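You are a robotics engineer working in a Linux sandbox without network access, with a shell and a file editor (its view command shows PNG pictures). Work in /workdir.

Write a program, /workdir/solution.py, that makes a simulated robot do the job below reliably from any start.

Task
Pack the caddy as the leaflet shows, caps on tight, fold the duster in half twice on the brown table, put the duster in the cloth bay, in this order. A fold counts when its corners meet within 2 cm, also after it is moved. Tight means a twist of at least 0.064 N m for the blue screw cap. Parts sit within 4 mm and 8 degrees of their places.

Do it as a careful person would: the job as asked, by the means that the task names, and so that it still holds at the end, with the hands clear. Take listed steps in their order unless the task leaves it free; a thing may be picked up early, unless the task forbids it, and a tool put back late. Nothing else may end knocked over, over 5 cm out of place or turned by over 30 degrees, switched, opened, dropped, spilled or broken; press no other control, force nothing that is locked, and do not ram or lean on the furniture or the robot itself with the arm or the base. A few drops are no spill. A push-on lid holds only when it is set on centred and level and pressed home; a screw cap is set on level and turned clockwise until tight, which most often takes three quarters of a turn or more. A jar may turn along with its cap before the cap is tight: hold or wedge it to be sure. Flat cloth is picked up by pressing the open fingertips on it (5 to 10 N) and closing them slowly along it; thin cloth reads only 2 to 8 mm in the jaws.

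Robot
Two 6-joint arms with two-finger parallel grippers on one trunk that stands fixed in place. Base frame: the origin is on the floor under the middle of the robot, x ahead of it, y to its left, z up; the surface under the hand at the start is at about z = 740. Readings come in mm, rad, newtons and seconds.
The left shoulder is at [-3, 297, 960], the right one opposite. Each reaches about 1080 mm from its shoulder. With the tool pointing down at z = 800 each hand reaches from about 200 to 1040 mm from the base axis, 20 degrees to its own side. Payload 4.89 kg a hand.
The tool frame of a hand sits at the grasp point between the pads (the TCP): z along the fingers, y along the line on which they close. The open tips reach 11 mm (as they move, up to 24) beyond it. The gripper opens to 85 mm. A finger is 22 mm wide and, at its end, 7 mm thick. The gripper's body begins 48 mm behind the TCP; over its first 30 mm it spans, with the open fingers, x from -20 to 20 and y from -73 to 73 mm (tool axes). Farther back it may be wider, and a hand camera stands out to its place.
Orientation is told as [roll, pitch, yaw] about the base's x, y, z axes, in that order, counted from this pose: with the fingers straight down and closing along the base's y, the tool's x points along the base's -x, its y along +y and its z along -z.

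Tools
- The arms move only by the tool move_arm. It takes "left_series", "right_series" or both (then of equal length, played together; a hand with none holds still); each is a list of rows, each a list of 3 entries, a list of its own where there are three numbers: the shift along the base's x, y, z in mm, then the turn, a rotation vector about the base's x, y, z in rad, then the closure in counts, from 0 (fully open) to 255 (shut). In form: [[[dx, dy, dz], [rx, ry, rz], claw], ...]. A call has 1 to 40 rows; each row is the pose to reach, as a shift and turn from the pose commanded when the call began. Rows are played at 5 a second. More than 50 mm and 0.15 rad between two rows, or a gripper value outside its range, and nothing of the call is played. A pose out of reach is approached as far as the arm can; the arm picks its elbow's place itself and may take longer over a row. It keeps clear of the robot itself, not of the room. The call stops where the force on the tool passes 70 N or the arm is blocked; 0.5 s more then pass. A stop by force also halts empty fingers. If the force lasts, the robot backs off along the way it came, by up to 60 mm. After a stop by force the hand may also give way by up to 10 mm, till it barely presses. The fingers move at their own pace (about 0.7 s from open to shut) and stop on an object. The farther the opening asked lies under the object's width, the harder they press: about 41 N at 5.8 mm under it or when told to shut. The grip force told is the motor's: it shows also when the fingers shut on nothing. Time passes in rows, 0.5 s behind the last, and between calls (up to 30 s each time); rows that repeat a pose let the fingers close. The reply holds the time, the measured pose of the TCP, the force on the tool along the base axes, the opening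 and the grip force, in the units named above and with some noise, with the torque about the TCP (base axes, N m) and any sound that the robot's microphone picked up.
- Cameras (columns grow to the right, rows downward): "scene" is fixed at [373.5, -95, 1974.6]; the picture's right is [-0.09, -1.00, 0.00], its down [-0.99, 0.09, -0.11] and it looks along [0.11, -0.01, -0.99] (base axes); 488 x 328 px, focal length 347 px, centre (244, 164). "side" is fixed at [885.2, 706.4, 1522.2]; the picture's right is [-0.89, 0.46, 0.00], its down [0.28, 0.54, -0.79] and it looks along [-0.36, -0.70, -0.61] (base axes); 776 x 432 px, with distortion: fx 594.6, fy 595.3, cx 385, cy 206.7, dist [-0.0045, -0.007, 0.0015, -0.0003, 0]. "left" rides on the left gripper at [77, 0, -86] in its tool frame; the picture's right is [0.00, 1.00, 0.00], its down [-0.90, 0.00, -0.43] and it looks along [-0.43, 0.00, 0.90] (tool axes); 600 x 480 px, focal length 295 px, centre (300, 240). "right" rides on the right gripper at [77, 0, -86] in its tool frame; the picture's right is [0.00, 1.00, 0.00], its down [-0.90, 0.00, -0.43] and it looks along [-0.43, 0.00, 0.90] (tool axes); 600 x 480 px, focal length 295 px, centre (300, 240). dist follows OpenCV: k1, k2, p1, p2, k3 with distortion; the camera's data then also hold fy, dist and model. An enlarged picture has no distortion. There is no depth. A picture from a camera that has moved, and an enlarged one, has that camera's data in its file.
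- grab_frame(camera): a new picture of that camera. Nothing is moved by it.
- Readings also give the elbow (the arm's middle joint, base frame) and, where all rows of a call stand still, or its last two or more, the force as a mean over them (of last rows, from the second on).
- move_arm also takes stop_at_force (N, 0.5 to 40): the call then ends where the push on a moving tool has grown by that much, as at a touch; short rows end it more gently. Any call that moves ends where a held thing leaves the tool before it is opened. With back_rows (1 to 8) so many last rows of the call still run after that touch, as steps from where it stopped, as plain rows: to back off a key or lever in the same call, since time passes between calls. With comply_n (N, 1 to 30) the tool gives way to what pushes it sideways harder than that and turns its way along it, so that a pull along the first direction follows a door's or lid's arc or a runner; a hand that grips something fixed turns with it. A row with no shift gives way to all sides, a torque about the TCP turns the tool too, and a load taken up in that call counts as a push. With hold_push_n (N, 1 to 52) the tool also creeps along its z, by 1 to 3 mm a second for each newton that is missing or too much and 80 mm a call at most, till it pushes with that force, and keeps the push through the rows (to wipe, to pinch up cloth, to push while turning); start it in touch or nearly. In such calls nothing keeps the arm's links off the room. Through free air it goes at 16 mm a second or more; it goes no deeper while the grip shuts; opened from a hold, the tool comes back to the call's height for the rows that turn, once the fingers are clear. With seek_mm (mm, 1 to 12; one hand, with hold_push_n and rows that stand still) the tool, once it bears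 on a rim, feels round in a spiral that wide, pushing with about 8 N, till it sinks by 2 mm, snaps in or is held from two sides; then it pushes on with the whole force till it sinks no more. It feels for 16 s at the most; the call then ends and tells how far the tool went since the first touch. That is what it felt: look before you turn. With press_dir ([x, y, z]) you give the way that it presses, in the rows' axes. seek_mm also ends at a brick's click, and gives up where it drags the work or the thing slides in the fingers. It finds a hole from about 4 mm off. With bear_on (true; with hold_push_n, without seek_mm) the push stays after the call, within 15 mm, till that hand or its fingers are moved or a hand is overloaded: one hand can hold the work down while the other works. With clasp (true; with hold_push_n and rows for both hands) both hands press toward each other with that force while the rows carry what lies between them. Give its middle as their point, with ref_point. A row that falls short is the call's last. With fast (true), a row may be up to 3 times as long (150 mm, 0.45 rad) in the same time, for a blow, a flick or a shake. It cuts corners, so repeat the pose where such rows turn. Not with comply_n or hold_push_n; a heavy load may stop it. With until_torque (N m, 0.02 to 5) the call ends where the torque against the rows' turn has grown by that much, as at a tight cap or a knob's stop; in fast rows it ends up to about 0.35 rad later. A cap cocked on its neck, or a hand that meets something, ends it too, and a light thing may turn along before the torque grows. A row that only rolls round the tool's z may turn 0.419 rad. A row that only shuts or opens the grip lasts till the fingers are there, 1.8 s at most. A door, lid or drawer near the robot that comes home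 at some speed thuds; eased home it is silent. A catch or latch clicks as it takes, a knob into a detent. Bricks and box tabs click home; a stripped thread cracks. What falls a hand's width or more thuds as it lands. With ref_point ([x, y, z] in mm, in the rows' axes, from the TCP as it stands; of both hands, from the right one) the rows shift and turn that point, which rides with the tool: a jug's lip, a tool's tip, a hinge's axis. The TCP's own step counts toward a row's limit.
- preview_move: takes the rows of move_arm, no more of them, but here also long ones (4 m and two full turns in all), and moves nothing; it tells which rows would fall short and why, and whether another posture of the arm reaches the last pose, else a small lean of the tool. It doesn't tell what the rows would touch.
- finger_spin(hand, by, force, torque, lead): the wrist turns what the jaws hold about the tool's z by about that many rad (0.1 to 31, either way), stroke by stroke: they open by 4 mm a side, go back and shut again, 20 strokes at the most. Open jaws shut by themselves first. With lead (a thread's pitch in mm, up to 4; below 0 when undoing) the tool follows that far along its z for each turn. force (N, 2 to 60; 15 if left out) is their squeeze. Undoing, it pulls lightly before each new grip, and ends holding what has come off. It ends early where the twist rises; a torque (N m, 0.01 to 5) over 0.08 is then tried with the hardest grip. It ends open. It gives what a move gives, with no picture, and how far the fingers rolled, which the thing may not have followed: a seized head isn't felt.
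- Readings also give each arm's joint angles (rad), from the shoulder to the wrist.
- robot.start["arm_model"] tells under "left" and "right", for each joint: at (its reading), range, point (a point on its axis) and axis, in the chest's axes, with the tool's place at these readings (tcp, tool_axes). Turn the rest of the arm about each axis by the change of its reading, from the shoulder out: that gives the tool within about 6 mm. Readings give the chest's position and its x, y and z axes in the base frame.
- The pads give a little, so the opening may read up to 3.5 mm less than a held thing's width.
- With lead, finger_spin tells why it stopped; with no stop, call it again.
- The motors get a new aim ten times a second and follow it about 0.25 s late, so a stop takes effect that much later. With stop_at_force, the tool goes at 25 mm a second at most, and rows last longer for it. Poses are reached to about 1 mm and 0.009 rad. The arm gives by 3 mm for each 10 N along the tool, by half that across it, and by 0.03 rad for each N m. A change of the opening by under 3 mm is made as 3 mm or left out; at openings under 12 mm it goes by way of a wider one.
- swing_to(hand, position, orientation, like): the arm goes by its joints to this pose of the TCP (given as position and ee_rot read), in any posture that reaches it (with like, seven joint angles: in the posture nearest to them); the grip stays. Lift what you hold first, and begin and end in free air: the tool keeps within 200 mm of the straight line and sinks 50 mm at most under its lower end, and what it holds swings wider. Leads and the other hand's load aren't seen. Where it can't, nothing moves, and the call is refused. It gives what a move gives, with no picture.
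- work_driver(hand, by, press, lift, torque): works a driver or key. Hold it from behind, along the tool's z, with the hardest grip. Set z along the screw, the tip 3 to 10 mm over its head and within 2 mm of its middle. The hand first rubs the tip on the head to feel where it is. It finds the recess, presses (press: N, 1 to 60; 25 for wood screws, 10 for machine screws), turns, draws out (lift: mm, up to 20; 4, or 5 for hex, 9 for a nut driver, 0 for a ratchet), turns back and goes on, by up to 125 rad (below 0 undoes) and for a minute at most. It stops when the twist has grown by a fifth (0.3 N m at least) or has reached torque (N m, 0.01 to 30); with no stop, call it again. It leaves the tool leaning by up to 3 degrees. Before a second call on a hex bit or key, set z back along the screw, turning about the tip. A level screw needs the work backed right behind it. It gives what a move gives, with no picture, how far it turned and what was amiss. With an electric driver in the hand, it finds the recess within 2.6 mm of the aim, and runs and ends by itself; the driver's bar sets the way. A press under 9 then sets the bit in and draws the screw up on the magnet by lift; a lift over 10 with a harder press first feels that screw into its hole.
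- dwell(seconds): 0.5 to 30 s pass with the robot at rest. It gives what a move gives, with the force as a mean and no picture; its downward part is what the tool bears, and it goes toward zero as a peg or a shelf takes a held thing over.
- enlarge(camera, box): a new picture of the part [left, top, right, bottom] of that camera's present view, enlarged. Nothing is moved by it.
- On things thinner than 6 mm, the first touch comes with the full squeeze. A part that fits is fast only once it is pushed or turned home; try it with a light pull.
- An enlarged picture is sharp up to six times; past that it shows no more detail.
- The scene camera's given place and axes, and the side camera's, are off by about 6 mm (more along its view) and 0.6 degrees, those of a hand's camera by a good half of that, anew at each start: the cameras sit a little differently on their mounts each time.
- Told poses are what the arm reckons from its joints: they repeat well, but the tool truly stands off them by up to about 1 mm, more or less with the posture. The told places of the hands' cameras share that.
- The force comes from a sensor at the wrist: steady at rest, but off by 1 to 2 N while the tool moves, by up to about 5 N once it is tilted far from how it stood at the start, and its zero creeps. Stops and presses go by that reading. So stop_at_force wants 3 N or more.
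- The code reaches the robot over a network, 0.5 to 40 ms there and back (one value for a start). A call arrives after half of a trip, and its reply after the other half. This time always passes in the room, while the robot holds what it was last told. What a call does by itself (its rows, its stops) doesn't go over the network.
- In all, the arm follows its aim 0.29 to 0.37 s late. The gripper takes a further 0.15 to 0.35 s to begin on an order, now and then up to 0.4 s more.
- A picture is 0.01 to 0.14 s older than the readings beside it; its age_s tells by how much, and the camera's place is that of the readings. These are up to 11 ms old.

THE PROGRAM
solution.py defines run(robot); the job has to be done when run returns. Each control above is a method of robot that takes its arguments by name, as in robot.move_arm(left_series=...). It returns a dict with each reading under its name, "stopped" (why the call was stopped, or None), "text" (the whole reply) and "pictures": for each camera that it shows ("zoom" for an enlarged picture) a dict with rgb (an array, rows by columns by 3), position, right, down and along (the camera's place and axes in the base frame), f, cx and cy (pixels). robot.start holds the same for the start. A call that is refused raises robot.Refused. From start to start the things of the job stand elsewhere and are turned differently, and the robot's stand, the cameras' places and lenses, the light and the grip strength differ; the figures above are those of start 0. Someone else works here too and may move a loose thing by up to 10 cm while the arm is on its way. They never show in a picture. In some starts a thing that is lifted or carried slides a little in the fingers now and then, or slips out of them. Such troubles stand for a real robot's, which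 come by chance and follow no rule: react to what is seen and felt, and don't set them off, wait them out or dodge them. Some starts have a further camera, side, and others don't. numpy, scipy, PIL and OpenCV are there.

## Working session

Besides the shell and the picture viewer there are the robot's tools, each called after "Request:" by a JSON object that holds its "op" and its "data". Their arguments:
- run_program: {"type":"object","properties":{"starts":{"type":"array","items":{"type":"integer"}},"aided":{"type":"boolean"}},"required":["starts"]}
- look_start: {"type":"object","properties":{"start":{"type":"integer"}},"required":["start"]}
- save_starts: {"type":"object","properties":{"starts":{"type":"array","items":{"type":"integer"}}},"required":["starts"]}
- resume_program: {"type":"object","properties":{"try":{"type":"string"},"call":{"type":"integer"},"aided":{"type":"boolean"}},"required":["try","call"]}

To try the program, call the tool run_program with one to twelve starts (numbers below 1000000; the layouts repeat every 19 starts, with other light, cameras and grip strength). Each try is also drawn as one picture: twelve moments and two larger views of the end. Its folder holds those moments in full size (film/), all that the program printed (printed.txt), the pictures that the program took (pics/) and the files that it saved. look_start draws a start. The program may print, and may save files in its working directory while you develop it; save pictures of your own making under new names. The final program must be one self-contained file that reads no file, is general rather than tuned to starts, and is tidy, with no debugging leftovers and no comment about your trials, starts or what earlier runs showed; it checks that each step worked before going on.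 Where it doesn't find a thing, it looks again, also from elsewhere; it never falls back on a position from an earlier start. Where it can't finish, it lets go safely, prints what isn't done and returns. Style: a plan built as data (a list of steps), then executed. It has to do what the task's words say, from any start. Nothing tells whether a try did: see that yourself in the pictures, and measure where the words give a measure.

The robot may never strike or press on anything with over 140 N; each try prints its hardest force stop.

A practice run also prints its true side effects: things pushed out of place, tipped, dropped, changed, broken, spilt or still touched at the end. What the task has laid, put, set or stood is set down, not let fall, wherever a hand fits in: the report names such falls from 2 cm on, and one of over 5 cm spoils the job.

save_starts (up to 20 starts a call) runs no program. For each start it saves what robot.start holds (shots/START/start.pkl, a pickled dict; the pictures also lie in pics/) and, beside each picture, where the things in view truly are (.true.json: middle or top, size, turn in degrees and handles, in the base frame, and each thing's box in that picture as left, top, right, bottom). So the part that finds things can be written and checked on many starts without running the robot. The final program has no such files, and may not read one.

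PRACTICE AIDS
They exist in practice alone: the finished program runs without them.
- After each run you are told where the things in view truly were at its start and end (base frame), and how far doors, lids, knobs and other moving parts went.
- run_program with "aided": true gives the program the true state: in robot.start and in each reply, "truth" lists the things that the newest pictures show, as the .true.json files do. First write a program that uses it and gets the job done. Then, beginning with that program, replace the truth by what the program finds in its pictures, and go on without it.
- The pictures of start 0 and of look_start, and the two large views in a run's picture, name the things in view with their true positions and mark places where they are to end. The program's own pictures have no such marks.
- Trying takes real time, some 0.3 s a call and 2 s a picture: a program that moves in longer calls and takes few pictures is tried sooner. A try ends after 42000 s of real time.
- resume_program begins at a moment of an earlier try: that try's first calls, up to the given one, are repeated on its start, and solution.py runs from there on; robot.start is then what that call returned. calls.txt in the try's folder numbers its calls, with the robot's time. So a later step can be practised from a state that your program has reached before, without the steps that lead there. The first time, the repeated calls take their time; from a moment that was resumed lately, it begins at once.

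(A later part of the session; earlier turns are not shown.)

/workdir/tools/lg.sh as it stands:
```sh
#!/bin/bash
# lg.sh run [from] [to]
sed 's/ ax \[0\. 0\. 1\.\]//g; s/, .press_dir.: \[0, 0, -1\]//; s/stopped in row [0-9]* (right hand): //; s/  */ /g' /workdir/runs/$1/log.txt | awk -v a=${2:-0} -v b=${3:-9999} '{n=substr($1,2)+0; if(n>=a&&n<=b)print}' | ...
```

```bash
cd /workdir; cat > mkf.sh <<'E'
#!/bin/bash
# clean build
cd /workdir; cat src/[1-9]*.py > solution.py; mkdir -p /tmp/ld; cd /tmp/ld; python -c "import runpy; runpy.run_path('/workdir/solution.py')['run']; print('loads clean')"
E
chmod +x mkf.sh; ./mkf.sh; ls runs/062_start73 | head -30; cat runs/062_start73/printed.txt; python -m pyflakes solution.py 2>&1 | head; W=170 tools/lg.sh 062_start67 0 9999 | grep -n -i -A22 "===== stand the blue brush" | head -70
```

```text
loads clean
calls.txt
duster_024.pkl
duster_038.pkl
duster_058.pkl
duster_072.pkl
duster_086.pkl
duster_100.pkl
duster_117.pkl
duster_141.pkl
duster_212.pkl
duster_241.pkl
duster_268.pkl
duster_271.pkl
duster_298.pkl
duster_308.pkl
duster_334.pkl
duster_344.pkl
duster_367.pkl
duster_369.pkl
film
film.png
fit_003_c.jpg
fit_006_c.jpg
fit_008_c.jpg
fit_010_c.jpg
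fit_012_c.jpg
fit_014_c.jpg
fit_027_77.jpg
fit_033_77.jpg
fit_033_c.jpg
python3.13: No module named pyflakes
153:[241 501s] ===== stand the blue brush in the left socket
154-[244 508s] refine blue brush score 0.35 err [-0.16 0.77 -0.56] t90
155-[246 511s] move_arm {'stop_at_force': 5} -> [ 355. -592.6 777.6] F [-1.1 -0.1 0.5] Tz 0.01 w 33.10
156-[248 514s] held blue brush w 14.10 tool P([ 355. -592.5 777.1] ax [-0. 0.01 -1. ]) hold P([54.84 0. 18.94] ax [-1. 0. -0.01]) err [ 0.47 0.85 -0.56] t90
157-[250 520s] held blue brush w 14.10 tool P([ 626.2 -363.1 791.9] ax [ 0. 0. -1.]) hold P([54.84 -0.32 19.14] ax [-1. 0. -0.]) err [ 0.31 0.43 -1.19] t90
158-[250 520s] hold blue brush P([ 664.75 -324.01 772.92] ax [-0.71 -0.71 -0. ]) err [ 0.31 0.43 -1.19] t90
159-[252 524s] move_arm {'stop_at_force': 3} -> TOUCH lies on the row's line, as far along as the tool got [ 626.4 -363.3 772.8] F [-0.6 0.5 1.2] Tz 0.00 w 13.70
160-[254 527s] stop_over blue brush -> True true [617.0, -375.0, 755.0] t89 
161-[257 531s] refine blue brush score 0.50 err [ 0.07 -0.08 -2.56] t89
162-[259 534s] move_arm {'stop_at_force': 5} -> [ 604.4 -386.7 772.1] F [-0.3 0.5 1.8] Tz -0.07 w 33.10
163-[261 537s] held blue brush w 14.10 tool P([ 604.7 -388. 772. ] ax [ 0.5 0.5 -0.71]) hold P([48.34 0. 75.96] ax [-0.71 0. -0.71]) err [ 0.35 0.65 -2.56] t89
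164-[263 545s] held blue brush w 14.10 tool P([ 670.2 -489.5 895.6] ax [ 0.24 -0.66 -0.71]) hold P([49.14 0.08 76.44] ax [-0.71 0. -0.7 ]) err [ 0.96 -1.76 -1.26] t1
165-[263 545s] hold blue brush P([ 676.89 -507.29 806.74] ax [ 0. -0.01 1. ]) err [ 0.96 -1.76 -1.26] t1
166-[263 545s] caddy [ 608.57 -458.2 739.44]
167-[265 551s] move_arm {'stop_at_force': 4} -> TOUCH lies on the row's line, as far along as the tool got [ 672.1 -487.5 853.7] F [-0.2 -2.6 1.7] Tz 0.10 w 14.10
168-[265 551s] lowered: above 19.54
169-[266 553s] move_arm {'hold_push_n': 12} -> [ 671.9 -488.3 849.4] F [ 0.4 -4.2 8.5] Tz 0.16 w 14.10
170-[267 554s] move_arm {'hold_push_n': 1} -> [ 672.1 -488.4 849.2] F [ 1.3 -5.3 0.8] Tz 0.15 w 14.10
171-[270 558s] held blue brush w 14.10 tool P([ 671.6 -487.7 896.8] ax [ 0.24 -0.67 -0.7 ]) hold P([49.14 0.07 76.46] ax [-0.71 -0. -0.7 ]) err [ 0.42 -2.18 -1.85] t5
172-[270 558s] hold blue brush P([ 678.69 -506.49 808.15] ax [-0. 0. 1.]) err [ 0.42 -2.18 -1.85] t5
173-[270 558s] caddy [ 608.31 -458.33 739.44]
174-[272 565s] move_arm {'stop_at_force': 4} -> TOUCH lies on the row's line, as far along as the tool got [ 671.6 -488.3 850.5] F [-1. -2.1 2. ] Tz 0.16 w 14.10
175-[272 565s] lowered: above 16.18
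--
198:[301 639s] ===== stand the blue brush in the left socket
199-[305 649s] refine blue brush score 0.60 err [-0.15 0.8 -1.56] t89
200-[307 652s] move_arm {'stop_at_force': 5} -> [ 603.5 -388.9 771.9] F [ 0.1 -0.1 1.9] Tz 0.01 w 33.40
201-[309 656s] held blue brush w 13.70 tool P([ 603.2 -389.1 773. ] ax [ 0.5 0.5 -0.71]) hold P([47.91 0. 76.7 ] ax [-0.71 0. -0.71]) err [ 0. 0.64 -2.56] t89
202-[311 663s] held blue brush w 13.70 tool P([ 671.9 -486.5 895.3] ax [ 0.24 -0.66 -0.71]) hold P([48.11 0.25 76.8 ] ax [-0.71 0. -0.7 ]) err [ 1.18 -1.67 -1.03] t1
203-[311 663s] hold blue brush P([ 678.9 -505.5 806.97] ax [ 0. -0. 1.]) err [ 1.18 -1.67 -1.03] t1
204-[311 663s] caddy [ 608.3 -458.61 739.44]
205-[313 671s] move_arm {'stop_at_force': 4} -> TOUCH lies on the row's line, as far along as the tool got [ 670.8 -488.2 840.8] F [-0.1 -2.1 1.8] Tz 0.14 w 13.70
206-[313 671s] lowered: above 7.12
207-[314 673s] move_arm {'hold_push_n': 12} -> [ 671.1 -488. 836.6] F [ 0.8 -6.1 7.5] Tz 0.15 w 13.70
208-[315 674s] move_arm {'hold_push_n': 1} -> [ 671.2 -488. 836.6] F [ 0.9 -5.5 0.6] Tz 0.19 w 13.70
209-[318 679s] confirm blue brush -> True true [679.0, -508.0, 816.0] t0 
210-[318 679s] ===== find the duster and the table's end
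211-[321 686s] ## seen 327x326 3d 462 c1 [-212, 264, 2] rel [[323, 13, 0], [304, 336, 0], [-19, 323, 1]] top 743 open 1.00 w 84.70
212-[321 686s] far_end 628.00 front -315.00 lane 459.49
213-[321 686s] ===== fold the duster in half
214-[323 688s] ## seen 327x325 3d 462 c1 [-212, 264, 2] rel [[323, 13, 0], [304, 336, 0], [-19, 323, 1]] top 743 open 1.00 w 84.70
215-[326 703s] misfit 0.00
216-[328 707s] move_arm {'hold_push_n': 7.0} -> [ 417.6 -139.3 765.6] F [-0.6 0.3 3.2] Tz -0.02 w 0.00
217-[329 708s] move_arm {'hold_push_n': 7.0} -> [ 417.6 -139.2 765.7] F [0.4 0.4 2.3] Tz 0.00 w 0.00
218-[330 710s] move_arm {'hold_push_n': 7.0} -> [ 417.4 -139.1 765.5] F [ 0.1 -0.4 2.2] Tz -0.01 w 0.00
219-[331 714s] move_arm {'hold_push_n': 7.0} -> [ 328.6 -128.6 765.1] F [1.1 0. 5. ] Tz -0.01 w 0.00
220-[336 733s] ## seen 327x326 3d 462 c1 [-305, 277, 2] rel [[323, -6, 0], [322, 317, 0], [-1, 323, 1]] top 742 open 1.00 w 84.40
```

Request:
{"op": "run_program", "data": {"starts": [100,101,102,103,104,105,106,107,108,109,110,111]}}

```text
start 100: the program ran to its end; ended at 929 s after 385 calls; force stops 0; side effects: none; picture: runs/063_start100/film.png
truly, at the start (base frame, mm): dropper bottle middle [490.0, -253.0, 785.0], turned -91.0 degrees; red spray can middle [410.0, -316.0, 793.0], turned -112.0 degrees; dust blower middle [463.0, -393.0, 796.0], turned -94.0 degrees; polish jar middle [505.0, -501.0, 764.0], turned -76.0 degrees; swab tube middle [474.0, -586.0, 778.0], turned 179.0 degrees; soft dusting brush middle [390.0, -510.0, 759.0], turned -2.0 degrees; stiff flux brush middle [426.0, -512.0, 759.0], turned -2.0 degrees; blue screw cap middle [426.0, -248.0, 750.0], turned 37.0 degrees; red snap cap middle [378.0, -186.0, 755.0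], turned -165.0 degrees; green push cap middle [385.0, -390.0, 748.0], turned -117.0 degrees; duster middle [568.0, 45.0, 741.0], its own corners [[392.0, 204.0, 742.0], [411.0, -119.0, 741.0], [733.0, -107.0, 741.0], [715.0, 215.0, 741.0]], 100% lying open; brown table top [694.0, -220.0, 740.0], turned -90.0 degrees; cloth bay top [659.0, -333.0, 746.0], turned -90.0 degrees; brush rest middle [410.0, -496.0, 749.0], turned -92.0 degrees; label middle [602.0, 325.0, 815.0], turned -90.0 degrees; teal caddy middle [659.0, -410.0, 766.0], turned -90.0 degrees
truly, at the end (base frame, mm): dropper bottle middle [592.0, -478.0, 791.0], turned -108.0 degrees; red spray can middle [591.0, -551.0, 799.0], turned -112.0 degrees; dust blower middle [659.0, -478.0, 802.0], turned -94.0 degrees; polish jar middle [659.0, -550.0, 770.0], turned -75.0 degrees; swab tube middle [727.0, -550.0, 784.0], turned 178.0 degrees; soft dusting brush middle [729.0, -459.0, 816.0], turned 95.0 degrees; stiff flux brush middle [730.0, -502.0, 816.0], turned -10.0 degrees; blue screw cap middle [592.0, -478.0, 831.0], turned 22.0 degrees; red snap cap middle [591.0, -551.0, 844.0], turned -165.0 degrees; green push cap middle [727.0, -550.0, 820.0], turned -117.0 degrees; duster middle [662.0, -333.0, 751.0], its own corners [[729.0, -419.0, 750.0], [734.0, -403.0, 747.0], [742.0, -406.0, 748.0], [746.0, -407.0, 750.0]], 27% lying open; brown table top [694.0, -220.0, 740.0], turned -90.0 degrees; cloth bay top [659.0, -333.0, 746.0], turned -90.0 degrees; cleaning kit leaflet middle [917.0, -297.0, 873.0], turned -91.0 degrees; teal caddy middle [659.0, -410.0, 766.0], turned -90.0 degrees; mailer right front ear middle [417.0, 539.0, 741.0], turned to -0.0 degrees (shut 90.0, open 0.0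)
truly, parts that move: mailer right outer wall turns from 90 (shut) to 0 (open) degrees: -0 at the start, -0 to -0 on the way, -0 at the end; mailer front wall turns from 90 (shut) to 0 (open) degrees: 0 at the start, 0 to 0 on the way, 0 at the end; mailer right front ear turns from 90 (shut) to 0 (open) degrees: -0 at the start, -0 to -0 on the way, -0 at the end; mailer right wall top turns from 90 (shut) to 0 (open) degrees: 0 at the start, 0 to 0 on the way, 0 at the end
Could not stand the blue brush in the left socket: the blue brush slipped out of the jaws.
The caddy is packed, and the duster lies folded in the cloth bay.

start 101: the program ran to its end; ended at 947 s after 434 calls; force stops 0; side effects: none; picture: runs/063_start101/film.png
truly, at the start (base frame, mm): dropper bottle middle [539.0, -272.0, 785.0], turned 81.0 degrees; red spray can middle [611.0, -269.0, 793.0], turned -98.0 degrees; dust blower middle [607.0, -384.0, 796.0], turned -81.0 degrees; polish jar middle [597.0, -489.0, 764.0], turned -102.0 degrees; swab tube middle [613.0, -566.0, 778.0], turned 48.0 degrees; soft dusting brush middle [501.0, -515.0, 759.0], turned -2.0 degrees; stiff flux brush middle [537.0, -516.0, 759.0], turned -2.0 degrees; blue screw cap middle [497.0, -115.0, 750.0], turned 8.0 degrees; red snap cap middle [472.0, -322.0, 755.0], turned 77.0 degrees; green push cap middle [516.0, -398.0, 748.0], turned -74.0 degrees; duster middle [704.0, -21.0, 741.0], its own corners [[520.0, 128.0, 742.0], [556.0, -194.0, 741.0], [877.0, -164.0, 741.0], [841.0, 157.0, 741.0]], 100% lying open; brown table top [794.0, -220.0, 740.0], turned -90.0 degrees; cloth bay top [759.0, -333.0, 746.0], turned -90.0 degrees; brush rest middle [520.0,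 -501.0, 749.0], turned -92.0 degrees; label middle [702.0, 325.0, 815.0], turned -90.0 degrees; wire reel middle [554.0, 345.0, 750.0], turned -90.0 degrees
truly, at the end (base frame, mm): dropper bottle middle [691.0, -477.0, 791.0], turned 71.0 degrees; red spray can middle [692.0, -550.0, 799.0], turned -97.0 degrees; dust blower middle [760.0, -478.0, 802.0], turned -82.0 degrees; polish jar middle [759.0, -549.0, 770.0], turned -102.0 degrees; swab tube middle [827.0, -550.0, 784.0], turned 48.0 degrees; soft dusting brush middle [830.0, -459.0, 816.0], turned -115.0 degrees; stiff flux brush middle [830.0, -502.0, 816.0], turned -7.0 degrees; blue screw cap middle [691.0, -477.0, 831.0], turned 2.0 degrees; red snap cap middle [692.0, -550.0, 844.0], turned 77.0 degrees; green push cap middle [827.0, -550.0, 820.0], turned -85.0 degrees; duster middle [706.0, -280.0, 754.0], its own corners [[826.0, -411.0, 747.0], [548.0, -293.0, 742.0], [539.0, -286.0, 741.0], [818.0, -407.0, 747.0]], 48% lying open; brown table top [794.0, -220.0, 740.0], turned -90.0 degrees; cloth bay top [759.0, -333.0, 746.0], turned -90.0 degrees; teal caddy middle [759.0, -410.0, 766.0], turned -90.0 degrees; cleaning kit leaflet middle [999.0, -337.0, 873.0], turned -95.0 degrees; mailer right front ear middle [517.0, 539.0, 741.0], turned to -0.0 degrees (shut 90.0, open 0.0)
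truly, parts that move: mailer right front ear turns from 90 (shut) to 0 (open) degrees: -0 at the start, -0 to -0 on the way, -0 at the end; mailer front wall turns from 90 (shut) to 0 (open) degrees: 0 at the start, 0 to 0 on the way, 0 at the end; mailer right outer wall turns from 90 (shut) to 0 (open) degrees: -0 at the start, -0 to -0 on the way, -0 at the end
Could not see that the duster lies within the bay: the duster does not lie within the bay.
Could not see that the duster lies within the bay: the duster does not lie within the bay.
Could not see that the duster lies within the bay: the duster does not lie within the bay.
Could not see that the duster lies within the bay: the duster does not lie within the bay.
Not done: see that the duster lies within the bay.

start 102: the program ran to its end; ended at 869 s after 371 calls; force stops 0; side effects: none; picture: runs/063_start102/film.png
truly, at the start (base frame, mm): dropper bottle middle [461.0, -158.0, 785.0], turned -103.0 degrees; red spray can middle [311.0, -94.0, 793.0], turned 116.0 degrees; dust blower middle [427.0, -336.0, 796.0], turned -159.0 degrees; polish jar middle [452.0, -419.0, 764.0], turned -75.0 degrees; swab tube middle [486.0, -579.0, 778.0], turned 178.0 degrees; soft dusting brush middle [340.0, -473.0, 759.0], turned -8.0 degrees; stiff flux brush middle [376.0, -478.0, 759.0], turned -8.0 degrees; blue screw cap middle [468.0, -216.0, 750.0], turned -124.0 degrees; red snap cap middle [345.0, -271.0, 755.0], turned 174.0 degrees; green push cap middle [336.0, -332.0, 748.0], turned 151.0 degrees; duster middle [533.0, 80.0, 741.0], its own corners [[368.0, 249.0, 742.0], [367.0, -75.0, 741.0], [690.0, -82.0, 741.0], [691.0, 241.0, 741.0]], 100% lying open; brown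 table top [644.0, -170.0, 740.0], turned -90.0 degrees; cloth bay top [609.0, -283.0, 746.0], turned -90.0 degrees; brush rest middle [361.0, -461.0, 749.0], turned -98.0 degrees; teal caddy middle [609.0, -360.0, 766.0], turned -90.0 degrees
truly, at the end (base frame, mm): dropper bottle middle [542.0, -427.0, 791.0], turned -116.0 degrees; red spray can middle [541.0, -500.0, 799.0], turned 117.0 degrees; dust blower middle [609.0, -428.0, 802.0], turned -160.0 degrees; polish jar middle [608.0, -500.0, 770.0], turned -75.0 degrees; swab tube middle [676.0, -500.0, 784.0], turned 179.0 degrees; soft dusting brush middle [679.0, -409.0, 816.0], turned -86.0 degrees; stiff flux brush middle [679.0, -452.0, 816.0], turned -7.0 degrees; blue screw cap middle [542.0, -427.0, 831.0], turned -137.0 degrees; red snap cap middle [541.0, -500.0, 844.0], turned 174.0 degrees; green push cap middle [676.0, -500.0, 820.0], turned 152.0 degrees; duster middle [627.0, -274.0, 753.0], its own corners [[689.0, -355.0, 754.0], [684.0, -357.0, 747.0], [685.0, -359.0, 750.0], [686.0, -345.0, 755.0]], 24% lying open; brown table top [644.0, -170.0, 740.0], turned -90.0 degrees; cloth bay top [609.0, -283.0, 746.0], turned -90.0 degrees; cleaning kit leaflet middle [829.0, -310.0, 873.0], turned -89.0 degrees; teal caddy middle [609.0, -360.0, 766.0], turned -90.0 degrees; label middle [552.0, 375.0, 815.0], turned -90.0 degrees
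truly, parts that move: mailer right inner wall turns from 90 (shut) to 0 (open) degrees: 0 at the start, 0 to 0 on the way, 0 at the end; mailer right wall top turns from 90 (shut) to 0 (open) degrees: 0 at the start, 0 to 0 on the way, 0 at the end
The caddy is packed, and the duster lies folded in the cloth bay.

start 103: the program ran to its end; ended at 867 s after 372 calls; force stops 0; side effects: none; picture: runs/063_start103/film.png
truly, at the start (base frame, mm): dropper bottle middle [544.0, -240.0, 785.0], turned -72.0 degrees; red spray can middle [598.0, -317.0, 793.0], turned -85.0 degrees; dust blower middle [602.0, -410.0, 796.0], turned -79.0 degrees; polish jar middle [599.0, -491.0, 764.0], turned -86.0 degrees; swab tube middle [632.0, -625.0, 778.0], turned -82.0 degrees; soft dusting brush middle [499.0, -513.0, 759.0], turned -7.0 degrees; stiff flux brush middle [535.0, -517.0, 759.0], turned -7.0 degrees; blue screw cap middle [460.0, -410.0, 750.0], turned 179.0 degrees; red snap cap middle [519.0, -316.0, 755.0], turned -173.0 degrees; green push cap middle [515.0, -403.0, 748.0], turned -163.0 degrees; duster middle [718.0, -24.0, 741.0], its own corners [[538.0, 130.0, 742.0], [565.0, -192.0, 741.0], [887.0, -172.0, 741.0], [861.0, 150.0, 741.0]], 100% lying open; brown table top [794.0, -220.0, 740.0], turned -90.0 degrees; cloth bay top [759.0, -333.0, 746.0], turned -90.0 degrees; brush rest middle [519.0, -500.0, 749.0], turned -97.0 degrees; teal caddy middle [759.0, -410.0, 766.0], turned -90.0 degrees
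truly, at the end (base frame, mm): dropper bottle middle [691.0, -479.0, 791.0], turned -111.0 degrees; red spray can middle [692.0, -551.0, 799.0], turned -86.0 degrees; dust blower middle [759.0, -478.0, 802.0], turned -69.0 degrees; polish jar middle [759.0, -550.0, 770.0], turned -76.0 degrees; swab tube middle [828.0, -550.0, 784.0], turned -82.0 degrees; soft dusting brush middle [830.0, -459.0, 816.0], turned -53.0 degrees; stiff flux brush middle [828.0, -502.0, 816.0], turned -5.0 degrees; blue screw cap middle [691.0, -479.0, 831.0], turned 139.0 degrees; red snap cap middle [692.0, -551.0, 844.0], turned -173.0 degrees; green push cap middle [828.0, -550.0, 820.0], turned -163.0 degrees; duster middle [764.0, -329.0, 751.0], its own corners [[839.0, -407.0, 751.0], [840.0, -404.0, 747.0], [842.0, -406.0, 748.0], [841.0, -402.0, 750.0]], 27% lying open; brown table top [794.0, -220.0, 740.0], turned -90.0 degrees; cloth bay top [759.0, -333.0, 746.0], turned -90.0 degrees; cleaning kit leaflet middle [1020.0, -330.0, 873.0], turned -93.0 degrees; teal caddy middle [759.0, -410.0, 766.0], turned -90.0 degrees; mailer right front ear middle [517.0, 539.0, 741.0], turned to -0.0 degrees (shut 90.0, open 0.0)
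truly, parts that move: mailer right front ear turns from 90 (shut) to 0 (open) degrees: -0 at the start, -0 to -0 on the way, -0 at the end; mailer right outer wall turns from 90 (shut) to 0 (open) degrees: -0 at the start, -0 to -0 on the way, -0 at the end; mailer right wall top turns from 90 (shut) to 0 (open) degrees: 0 at the start, 0 to 0 on the way, 0 at the end; mailer front wall turns from 90 (shut) to 0 (open) degrees: 0 at the start, 0 to 0 on the way, 0 at the end
Could not stand the black brush in the right socket: the black brush slipped out of the jaws.
The caddy is packed, and the duster lies folded in the cloth bay.

start 104: the program ran to its end; ended at 868 s after 373 calls; force stops 0; side effects: none; picture: runs/063_start104/film.png
truly, at the start (base frame, mm): dropper bottle middle [526.0, -212.0, 785.0], turned 101.0 degrees; red spray can middle [600.0, -306.0, 793.0], turned -70.0 degrees; dust blower middle [604.0, -468.0, 796.0], turned -93.0 degrees; polish jar middle [600.0, -553.0, 764.0], turned -98.0 degrees; swab tube middle [502.0, -616.0, 778.0], turned 142.0 degrees; soft dusting brush middle [486.0, -494.0, 759.0], turned 4.0 degrees; stiff flux brush middle [522.0, -492.0, 759.0], turned 4.0 degrees; blue screw cap middle [605.0, -238.0, 750.0], turned 103.0 degrees; red snap cap middle [521.0, -309.0, 755.0], turned -9.0 degrees; green push cap middle [643.0, -632.0, 748.0], turned -140.0 degrees; duster middle [713.0, 30.0, 741.0], its own corners [[529.0, 179.0, 742.0], [564.0, -142.0, 741.0], [886.0, -113.0, 741.0], [851.0, 208.0, 741.0]], 100% lying open; brown table top [794.0, -220.0, 740.0], turned -90.0 degrees; cloth bay top [759.0, -333.0, 746.0], turned -90.0 degrees; brush rest middle [504.0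, -478.0, 749.0], turned -86.0 degrees; teal caddy middle [759.0, -410.0, 766.0], turned -90.0 degrees
truly, at the end (base frame, mm): dropper bottle middle [691.0, -479.0, 791.0], turned 80.0 degrees; red spray can middle [692.0, -550.0, 799.0], turned -70.0 degrees; dust blower middle [758.0, -478.0, 802.0], turned -93.0 degrees; polish jar middle [760.0, -549.0, 770.0], turned -98.0 degrees; swab tube middle [827.0, -550.0, 784.0], turned 142.0 degrees; soft dusting brush middle [829.0, -459.0, 816.0], turned -66.0 degrees; stiff flux brush middle [829.0, -502.0, 816.0], turned -9.0 degrees; blue screw cap middle [691.0, -479.0, 831.0], turned 80.0 degrees; red snap cap middle [692.0, -550.0, 844.0], turned -25.0 degrees; green push cap middle [827.0, -550.0, 820.0], turned -136.0 degrees; duster middle [765.0, -327.0, 751.0], its own corners [[841.0, -411.0, 754.0], [831.0, -404.0, 747.0], [830.0, -409.0, 749.0], [839.0, -411.0, 747.0]], 27% lying open; brown table top [794.0, -220.0, 740.0], turned -90.0 degrees; cloth bay top [759.0, -333.0, 746.0], turned -90.0 degrees; cleaning kit leaflet middle [1012.0, -319.0, 873.0], turned -86.0 degrees; teal caddy middle [759.0, -410.0, 766.0], turned -90.0 degrees; mailer right front ear middle [517.0, 539.0, 741.0], turned to -0.0 degrees (shut 90.0, open 0.0)
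truly, parts that move: mailer right front ear turns from 90 (shut) to 0 (open) degrees: -0 at the start, -0 to -0 on the way, -0 at the end; mailer front wall turns from 90 (shut) to 0 (open) degrees: 0 at the start, 0 to 0 on the way, 0 at the end; mailer right outer wall turns from 90 (shut) to 0 (open) degrees: -0 at the start, -0 to -0 on the way, -0 at the end
The caddy is packed, and the duster lies folded in the cloth bay.

start 105: the program ran to its end; ended at 885 s after 376 calls; force stops 0; side effects: none; picture: runs/063_start105/film.png
truly, at the start (base frame, mm): dropper bottle middle [426.0, -310.0, 785.0], turned -79.0 degrees; red spray can middle [434.0, -378.0, 793.0], turned -79.0 degrees; dust blower middle [431.0, -478.0, 796.0], turned -79.0 degrees; polish jar middle [352.0, -247.0, 764.0], turned 94.0 degrees; swab tube middle [491.0, -689.0, 778.0], turned -55.0 degrees; soft dusting brush middle [352.0, -608.0, 759.0], turned -13.0 degrees; stiff flux brush middle [387.0, -616.0, 759.0], turned -13.0 degrees; blue screw cap middle [494.0, -236.0, 750.0], turned 42.0 degrees; red snap cap middle [349.0, -320.0, 755.0], turned -10.0 degrees; green push cap middle [335.0, -394.0, 748.0], turned -100.0 degrees; duster middle [554.0, -30.0, 741.0], its own corners [[378.0, 128.0, 742.0], [397.0, -195.0, 741.0], [720.0, -182.0, 741.0], [701.0, 141.0, 741.0]], 100% lying open; brown table top [644.0, -270.0, 740.0], turned -90.0 degrees; cloth bay top [609.0, -383.0, 746.0], turned -90.0 degrees; brush rest middle [373.0, -597.0, 749.0], turned -103.0 degrees; teal caddy middle [609.0, -460.0, 766.0], turned -90.0 degrees; label middle [552.0, 275.0, 815.0], turned -90.0 degrees
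truly, at the end (base frame, mm): dropper bottle middle [540.0, -529.0, 791.0], turned 158.0 degrees; red spray can middle [540.0, -599.0, 799.0], turned -78.0 degrees; dust blower middle [609.0, -528.0, 802.0], turned -80.0 degrees; polish jar middle [609.0, -600.0, 770.0], turned 94.0 degrees; swab tube middle [676.0, -600.0, 784.0], turned -55.0 degrees; soft dusting brush middle [679.0, -509.0, 816.0], turned -53.0 degrees; stiff flux brush middle [679.0, -552.0, 816.0], turned -13.0 degrees; blue screw cap middle [540.0, -529.0, 831.0], turned -76.0 degrees; red snap cap middle [540.0, -599.0, 844.0], turned -5.0 degrees; green push cap middle [676.0, -600.0, 820.0], turned -100.0 degrees; duster middle [620.0, -374.0, 751.0], its own corners [[695.0, -453.0, 762.0], [684.0, -450.0, 747.0], [687.0, -456.0, 751.0], [687.0, -453.0, 759.0]], 26% lying open; brown table top [644.0, -270.0, 740.0], turned -90.0 degrees; cloth bay top [609.0, -383.0, 746.0], turned -90.0 degrees; cleaning kit leaflet middle [841.0, -428.0, 873.0], turned -88.0 degrees; teal caddy middle [609.0, -460.0, 766.0], turned -90.0 degrees; mailer right outer wall middle [456.0, 480.0, 741.0], turned to -0.0 degrees (shut 90.0, open 0.0)
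truly, parts that move: mailer right outer wall turns from 90 (shut) to 0 (open) degrees: -0 at the start, -0 to -0 on the way, -0 at the end; mailer right wall top turns from 90 (shut) to 0 (open) degrees: 0 at the start, 0 to 0 on the way, 0 at the end; mailer right inner wall turns from 90 (shut) to 0 (open) degrees: 0 at the start, 0 to 0 on the way, 0 at the end; mailer right front ear turns from 90 (shut) to 0 (open) degrees: -0 at the start, -0 to -0 on the way, -0 at the end
The caddy is packed, and the duster lies folded in the cloth bay.

start 106: the program ran to its end; ended at 878 s after 374 calls; force stops 0; side effects: none; picture: runs/063_start106/film.png
truly, at the start (base frame, mm): dropper bottle middle [607.0, -140.0, 786.0], turned -97.0 degrees; red spray can middle [601.0, -273.0, 793.0], turned -72.0 degrees; dust blower middle [600.0, -360.0, 796.0], turned -121.0 degrees; polish jar middle [591.0, -500.0, 764.0], turned -82.0 degrees; swab tube middle [503.0, -554.0, 778.0], turned 36.0 degrees; soft dusting brush middle [483.0, -430.0, 759.0], turned 7.0 degrees; stiff flux brush middle [518.0, -426.0, 759.0], turned 7.0 degrees; blue screw cap middle [482.0, -205.0, 750.0], turned -178.0 degrees; red snap cap middle [519.0, -278.0, 755.0], turned -76.0 degrees; green push cap middle [706.0, -575.0, 748.0], turned 83.0 degrees; duster middle [686.0, 29.0, 741.0], its own corners [[517.0, 193.0, 741.0], [527.0, -129.0, 741.0], [847.0, -128.0, 741.0], [838.0, 195.0, 741.0]], 100% lying open; brown table top [794.0, -170.0, 740.0], turned -90.0 degrees; cloth bay top [759.0, -283.0, 746.0], turned -90.0 degrees; brush rest middle [499.0, -413.0, 749.0], turned -83.0 degrees; label middle [702.0, 375.0, 815.0], turned -90.0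 degrees
truly, at the end (base frame, mm): dropper bottle middle [691.0, -427.0, 791.0], turned -126.0 degrees; red spray can middle [691.0, -500.0, 799.0], turned -72.0 degrees; dust blower middle [759.0, -428.0, 802.0], turned -112.0 degrees; polish jar middle [759.0, -500.0, 770.0], turned -82.0 degrees; swab tube middle [828.0, -499.0, 784.0], turned 36.0 degrees; soft dusting brush middle [829.0, -408.0, 816.0], turned -85.0 degrees; stiff flux brush middle [829.0, -451.0, 816.0], turned -36.0 degrees; blue screw cap middle [691.0, -427.0, 831.0], turned 155.0 degrees; red snap cap middle [691.0, -500.0, 844.0], turned -76.0 degrees; green push cap middle [828.0, -499.0, 820.0], turned 75.0 degrees; duster middle [763.0, -283.0, 751.0], its own corners [[840.0, -364.0, 751.0], [838.0, -356.0, 747.0], [840.0, -361.0, 748.0], [840.0, -358.0, 750.0]], 26% lying open; brown table top [794.0, -170.0, 740.0], turned -90.0 degrees; cloth bay top [759.0, -283.0, 746.0], turned -90.0 degrees; cleaning kit leaflet middle [984.0, -318.0, 873.0], turned -92.0 degrees; teal caddy middle [759.0, -360.0, 766.0], turned -90.0 degrees; mailer right front ear middle [517.0, 589.0, 741.0], turned to -0.0 degrees (shut 90.0, open 0.0)
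truly, parts that move: mailer right front ear turns from 90 (shut) to 0 (open) degrees: -0 at the start, -0 to -0 on the way, -0 at the end; mailer right inner wall turns from 90 (shut) to 0 (open) degrees: 0 at the start, 0 to 0 on the way, 0 at the end; mailer right wall top turns from 90 (shut) to 0 (open) degrees: 0 at the start, 0 to 0 on the way, 0 at the end
The caddy is packed, and the duster lies folded in the cloth bay.

start 107: the program ran to its end; ended at 863 s after 362 calls; force stops 0; side effects: none; picture: runs/063_start107/film.png
truly, at the start (base frame, mm): dropper bottle middle [580.0, -298.0, 785.0], turned -116.0 degrees; red spray can middle [547.0, -406.0, 793.0], turned -128.0 degrees; dust blower middle [590.0, -515.0, 796.0], turned -100.0 degrees; polish jar middle [600.0, -629.0, 764.0], turned 131.0 degrees; swab tube middle [560.0, -739.0, 778.0], turned 141.0 degrees; soft dusting brush middle [481.0, -615.0, 759.0], turned 6.0 degrees; stiff flux brush middle [517.0, -612.0, 759.0], turned 6.0 degrees; blue screw cap middle [519.0, -305.0, 750.0], turned -83.0 degrees; red snap cap middle [492.0, -727.0, 755.0], turned -5.0 degrees; green push cap middle [498.0, -472.0, 748.0], turned -100.0 degrees; duster middle [683.0, -79.0, 741.0], its own corners [[513.0, 85.0, 742.0], [521.0, -238.0, 741.0], [844.0, -237.0, 741.0], [837.0, 86.0, 741.0]], 100% lying open; brown table top [794.0, -320.0, 740.0], turned -90.0 degrees; cloth bay top [759.0, -433.0, 746.0], turned -90.0 degrees; label middle [702.0, 225.0, 815.0], turned -90.0 degrees; wire reel middle [554.0, 245.0, 750.0], turned -90.0 degrees; label feeder middle [745.0, 225.0, 777.0], turned -90.0 degrees
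truly, at the end (base frame, mm): dropper bottle middle [691.0, -578.0, 791.0], turned -137.0 degrees; red spray can middle [691.0, -651.0, 799.0], turned -129.0 degrees; dust blower middle [759.0, -578.0, 802.0], turned -100.0 degrees; polish jar middle [759.0, -650.0, 770.0], turned 130.0 degrees; swab tube middle [828.0, -650.0, 784.0], turned 141.0 degrees; soft dusting brush middle [829.0, -559.0, 816.0], turned -95.0 degrees; stiff flux brush middle [828.0, -602.0, 816.0], turned -47.0 degrees; blue screw cap middle [691.0, -578.0, 831.0], turned -101.0 degrees; red snap cap middle [691.0, -651.0, 844.0], turned -4.0 degrees; green push cap middle [828.0, -650.0, 820.0], turned -104.0 degrees; duster middle [769.0, -431.0, 751.0], its own corners [[841.0, -513.0, 749.0], [842.0, -507.0, 747.0], [842.0, -511.0, 748.0], [828.0, -505.0, 752.0]], 26% lying open; brown table top [794.0, -320.0, 740.0], turned -90.0 degrees; cloth bay top [759.0, -433.0, 746.0], turned -90.0 degrees; cleaning kit leaflet middle [982.0, -462.0, 873.0], turned -88.0 degrees; teal caddy middle [759.0, -510.0, 766.0], turned -90.0 degrees; mailer front wall middle [516.0, 560.0, 741.0], turned to 0.0 degrees (shut 90.0, open 0.0)
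truly, parts that move: mailer right front ear turns from 90 (shut) to 0 (open) degrees: -0 at the start, -0 to -0 on the way, -0 at the end; mailer right outer wall turns from 90 (shut) to 0 (open) degrees: -0 at the start, -0 to -0 on the way, -0 at the end; mailer right wall top turns from 90 (shut) to 0 (open) degrees: 0 at the start, 0 to 0 on the way, 0 at the end; mailer front wall turns from 90 (shut) to 0 (open) degrees: 0 at the start, 0 to 0 on the way, 0 at the end; mailer left front ear turns from 90 (shut) to 0 (open) degrees: -0 at the start, -0 to -0 on the way, -0 at the end; mailer right inner wall turns from 90 (shut) to 0 (open) degrees: 0 at the start, 0 to 0 on the way, 0 at the end
The caddy is packed, and the duster lies folded in the cloth bay.

start 108: the program ran to its end; ended at 875 s after 376 calls; force stops 0; side effects: none; picture: runs/063_start108/film.png
truly, at the start (base frame, mm): dropper bottle middle [565.0, -187.0, 785.0], turned -88.0 degrees; red spray can middle [542.0, -266.0, 793.0], turned -173.0 degrees; dust blower middle [551.0, -347.0, 796.0], turned -88.0 degrees; polish jar middle [548.0, -441.0, 764.0], turned 179.0 degrees; swab tube middle [564.0, -539.0, 778.0], turned -58.0 degrees; soft dusting brush middle [439.0, -449.0, 759.0], turned 10.0 degrees; stiff flux brush middle [474.0, -443.0, 759.0], turned 10.0 degrees; blue screw cap middle [447.0, -64.0, 750.0], turned -178.0 degrees; red snap cap middle [457.0, -243.0, 755.0], turned 103.0 degrees; green push cap middle [444.0, -320.0, 748.0], turned 74.0 degrees; duster middle [641.0, 62.0, 741.0], its own corners [[468.0, 224.0, 742.0], [481.0, -99.0, 741.0], [803.0, -93.0, 741.0], [791.0, 230.0, 741.0]], 100% lying open; brown table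 top [744.0, -170.0, 740.0], turned -90.0 degrees; cloth bay top [709.0, -283.0, 746.0], turned -90.0 degrees; brush rest middle [454.0, -431.0, 749.0], turned -80.0 degrees; label middle [652.0, 375.0, 815.0], turned -90.0 degrees; teal caddy middle [709.0, -360.0, 766.0], turned -90.0 degrees
truly, at the end (base frame, mm): dropper bottle middle [641.0, -429.0, 791.0], turned 178.0 degrees; red spray can middle [641.0, -501.0, 799.0], turned -173.0 degrees; dust blower middle [709.0, -428.0, 802.0], turned -77.0 degrees; polish jar middle [709.0, -500.0, 770.0], turned 179.0 degrees; swab tube middle [777.0, -500.0, 784.0], turned -57.0 degrees; soft dusting brush middle [779.0, -409.0, 816.0], turned -59.0 degrees; stiff flux brush middle [779.0, -452.0, 816.0], turned -5.0 degrees; blue screw cap middle [641.0, -429.0, 831.0], turned 91.0 degrees; red snap cap middle [641.0, -501.0, 844.0], turned 103.0 degrees; green push cap middle [777.0, -500.0, 820.0], turned 75.0 degrees; duster middle [709.0, -279.0, 751.0], its own corners [[788.0, -356.0, 749.0], [783.0, -354.0, 747.0], [783.0, -358.0, 749.0], [790.0, -353.0, 748.0]], 26% lying open; brown table top [744.0, -170.0, 740.0], turned -90.0 degrees; cloth bay top [709.0, -283.0, 746.0], turned -90.0 degrees; cleaning kit leaflet middle [936.0, -275.0, 873.0], turned -91.0 degrees; teal caddy middle [709.0, -360.0, 766.0], turned -90.0 degrees; mailer right front ear middle [467.0, 589.0, 741.0], turned to -0.0 degrees (shut 90.0, open 0.0)
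truly, parts that move: mailer right front ear turns from 90 (shut) to 0 (open) degrees: -0 at the start, -0 to -0 on the way, -0 at the end; mailer right inner wall turns from 90 (shut) to 0 (open) degrees: 0 at the start, 0 to 0 on the way, 0 at the end
The caddy is packed, and the duster lies folded in the cloth bay.

start 109: the program ran to its end; ended at 1001 s after 453 calls; force stops 0; side effects: none; picture: runs/063_start109/film.png
truly, at the start (base frame, mm): dropper bottle middle [550.0, -209.0, 785.0], turned -4.0 degrees; red spray can middle [476.0, -188.0, 793.0], turned 39.0 degrees; dust blower middle [545.0, -346.0, 796.0], turned -104.0 degrees; polish jar middle [540.0, -460.0, 764.0], turned -78.0 degrees; swab tube middle [531.0, -547.0, 778.0], turned 34.0 degrees; soft dusting brush middle [442.0, -460.0, 759.0], turned -1.0 degrees; stiff flux brush middle [478.0, -461.0, 759.0], turned -1.0 degrees; blue screw cap middle [432.0, -92.0, 750.0], turned 159.0 degrees; red snap cap middle [461.0, -320.0, 755.0], turned -169.0 degrees; green push cap middle [538.0, -273.0, 748.0], turned 119.0 degrees; duster middle [642.0, 82.0, 741.0], its own corners [[473.0, 247.0, 742.0], [479.0, -76.0, 741.0], [802.0, -76.0, 741.0], [796.0, 247.0, 741.0]], 100% lying open; brown table top [744.0, -170.0, 740.0], turned -90.0 degrees; cloth bay top [709.0, -283.0, 746.0], turned -90.0 degrees; brush rest middle [461.0, -446.0, 749.0], turned -91.0 degrees; teal caddy middle [709.0, -360.0, 766.0], turned -90.0 degrees
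truly, at the end (base frame, mm): dropper bottle middle [641.0, -427.0, 791.0], turned -148.0 degrees; red spray can middle [642.0, -500.0, 799.0], turned 39.0 degrees; dust blower middle [709.0, -429.0, 802.0], turned -104.0 degrees; polish jar middle [710.0, -500.0, 770.0], turned -78.0 degrees; swab tube middle [776.0, -499.0, 784.0], turned 32.0 degrees; soft dusting brush middle [780.0, -409.0, 816.0], turned -36.0 degrees; stiff flux brush middle [780.0, -452.0, 816.0], turned -18.0 degrees; blue screw cap middle [641.0, -427.0, 831.0], turned 15.0 degrees; red snap cap middle [642.0, -500.0, 844.0], turned 175.0 degrees; green push cap middle [776.0, -499.0, 820.0], turned 115.0 degrees; duster middle [716.0, -276.0, 751.0], its own corners [[790.0, -361.0, 750.0], [790.0, -346.0, 747.0], [790.0, -349.0, 748.0], [792.0, -360.0, 748.0]], 28% lying open; brown table top [744.0, -170.0, 740.0], turned -90.0 degrees; cloth bay top [709.0, -283.0, 746.0], turned -90.0 degrees; cleaning kit leaflet middle [948.0, -380.0, 873.0], turned -90.0 degrees; teal caddy middle [709.0, -360.0, 766.0], turned -90.0 degrees; mailer right front ear middle [467.0, 589.0, 741.0], turned to -0.0 degrees (shut 90.0, open 0.0)
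truly, parts that move: mailer right front ear turns from 90 (shut) to 0 (open) degrees: -0 at the start, -0 to -0 on the way, -0 at the end; mailer right inner wall turns from 90 (shut) to 0 (open) degrees: 0 at the start, 0 to 0 on the way, 0 at the end
The caddy is packed, and the duster lies folded in the cloth bay.

start 110: the program ran to its end; ended at 847 s after 358 calls; force stops 0; side effects: none; picture: runs/063_start110/film.png
truly, at the start (base frame, mm): dropper bottle middle [549.0, -211.0, 785.0], turned 15.0 degrees; red spray can middle [580.0, -301.0, 793.0], turned -64.0 degrees; dust blower middle [594.0, -404.0, 796.0], turned -101.0 degrees; polish jar middle [604.0, -514.0, 764.0], turned -72.0 degrees; swab tube middle [602.0, -611.0, 778.0], turned 83.0 degrees; soft dusting brush middle [490.0, -557.0, 759.0], turned -9.0 degrees; stiff flux brush middle [526.0, -563.0, 759.0], turned -9.0 degrees; blue screw cap middle [714.0, -183.0, 750.0], turned 180.0 degrees; red snap cap middle [490.0, -292.0, 755.0], turned -47.0 degrees; green push cap middle [469.0, -431.0, 748.0], turned -63.0 degrees; duster middle [656.0, 27.0, 741.0], its own corners [[495.0, 200.0, 742.0], [486.0, -123.0, 741.0], [809.0, -139.0, 741.0], [818.0, 184.0, 741.0]], 100% lying open; brown table top [794.0, -220.0, 740.0], turned -90.0 degrees; cloth bay top [759.0, -333.0, 746.0], turned -90.0 degrees; brush rest middle [511.0, -546.0, 749.0], turned -99.0 degrees; label middle [702.0, 325.0, 815.0], turned -90.0 degrees; teal caddy middle [759.0, -410.0, 766.0], turned -90.0 degrees
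truly, at the end (base frame, mm): dropper bottle middle [692.0, -479.0, 791.0], turned -44.0 degrees; red spray can middle [692.0, -551.0, 799.0], turned -64.0 degrees; dust blower middle [759.0, -478.0, 802.0], turned -101.0 degrees; polish jar middle [759.0, -550.0, 770.0], turned -73.0 degrees; swab tube middle [827.0, -551.0, 784.0], turned 85.0 degrees; soft dusting brush middle [829.0, -458.0, 816.0], turned -58.0 degrees; stiff flux brush middle [830.0, -503.0, 816.0], turned -9.0 degrees; blue screw cap middle [692.0, -479.0, 831.0], turned 119.0 degrees; red snap cap middle [692.0, -551.0, 844.0], turned -47.0 degrees; green push cap middle [827.0, -551.0, 820.0], turned -70.0 degrees; duster middle [759.0, -331.0, 751.0], its own corners [[838.0, -409.0, 750.0], [834.0, -404.0, 747.0], [836.0, -409.0, 749.0], [839.0, -404.0, 749.0]], 27% lying open; brown table top [794.0, -220.0, 740.0], turned -90.0 degrees; cloth bay top [759.0, -333.0, 746.0], turned -90.0 degrees; cleaning kit leaflet middle [1014.0, -361.0, 873.0], turned -85.0 degrees; teal caddy middle [759.0, -410.0, 766.0], turned -90.0 degrees; mailer right outer wall middle [606.0, 530.0, 741.0], turned to -0.0 degrees (shut 90.0, open 0.0)
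truly, parts that move: mailer right outer wall turns from 90 (shut) to 0 (open) degrees: -0 at the start, -0 to -0 on the way, -0 at the end; mailer right wall top turns from 90 (shut) to 0 (open) degrees: 0 at the start, 0 to 0 on the way, 0 at the end; mailer right inner wall turns from 90 (shut) to 0 (open) degrees: 0 at the start, 0 to 0 on the way, 0 at the end; mailer right front ear turns from 90 (shut) to 0 (open) degrees: -0 at the start, -0 to -0 on the way, -0 at the end; mailer front wall turns from 90 (shut) to 0 (open) degrees: 0 at the start, 0 to 0 on the way, 0 at the end
The caddy is packed, and the duster lies folded in the cloth bay.

start 111: the program ran to its end; ended at 907 s after 371 calls; force stops 0; side effects: none; picture: runs/063_start111/film.png
truly, at the start (base frame, mm): dropper bottle middle [422.0, -198.0, 785.0], turned 20.0 degrees; red spray can middle [451.0, -320.0, 793.0], turned 176.0 degrees; dust blower middle [451.0, -407.0, 796.0], turned -81.0 degrees; polish jar middle [456.0, -488.0, 764.0], turned -88.0 degrees; swab tube middle [440.0, -551.0, 778.0], turned -160.0 degrees; soft dusting brush middle [342.0, -503.0, 759.0], turned -3.0 degrees; stiff flux brush middle [378.0, -506.0, 759.0], turned -3.0 degrees; blue screw cap middle [355.0, -201.0, 750.0], turned -77.0 degrees; red snap cap middle [360.0, -322.0, 755.0], turned 147.0 degrees; green push cap middle [344.0, -389.0, 748.0], turned -6.0 degrees; duster middle [528.0, 26.0, 741.0], its own corners [[337.0, 167.0, 742.0], [388.0, -153.0, 741.0], [708.0, -109.0, 741.0], [658.0, 210.0, 741.0]], 100% lying open; brown table top [644.0, -220.0, 740.0], turned -90.0 degrees; cloth bay top [609.0, -333.0, 746.0], turned -90.0 degrees; brush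 rest middle [361.0, -490.0, 749.0], turned -93.0 degrees; teal caddy middle [609.0, -410.0, 766.0], turned -90.0 degrees
truly, at the end (base frame, mm): dropper bottle middle [541.0, -478.0, 791.0], turned -25.0 degrees; red spray can middle [542.0, -548.0, 799.0], turned -174.0 degrees; dust blower middle [610.0, -477.0, 802.0], turned -60.0 degrees; polish jar middle [609.0, -549.0, 770.0], turned -91.0 degrees; swab tube middle [676.0, -550.0, 784.0], turned -161.0 degrees; soft dusting brush middle [680.0, -458.0, 816.0], turned -56.0 degrees; stiff flux brush middle [680.0, -501.0, 816.0], turned -8.0 degrees; blue screw cap middle [541.0, -478.0, 831.0], turned -137.0 degrees; red snap cap middle [542.0, -548.0, 844.0], turned 147.0 degrees; green push cap middle [676.0, -550.0, 820.0], turned -5.0 degrees; duster middle [616.0, -329.0, 751.0], its own corners [[688.0, -416.0, 749.0], [679.0, -405.0, 747.0], [683.0, -410.0, 748.0], [690.0, -413.0, 748.0]], 27% lying open; brown table top [644.0, -220.0, 740.0], turned -90.0 degrees; cloth bay top [610.0, -332.0, 746.0], turned -90.0 degrees; cleaning kit leaflet middle [850.0, -360.0, 873.0], turned -97.0 degrees; teal caddy middle [610.0, -409.0, 766.0], turned -90.0 degrees; mailer right outer wall middle [456.0, 530.0, 741.0], turned to -0.0 degrees (shut 90.0, open 0.0)
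truly, parts that move: mailer right outer wall turns from 90 (shut) to 0 (open) degrees: -0 at the start, -0 to -0 on the way, -0 at the end; mailer right wall top turns from 90 (shut) to 0 (open) degrees: 0 at the start, 0 to 0 on the way, 0 at the end; mailer right front ear turns from 90 (shut) to 0 (open) degrees: -0 at the start, -0 to -0 on the way, -0 at the end
Could not screw the blue cap on the dropper bottle: the blue cap slipped out of the jaws.
The caddy is packed, and the duster lies folded in the cloth bay.
```

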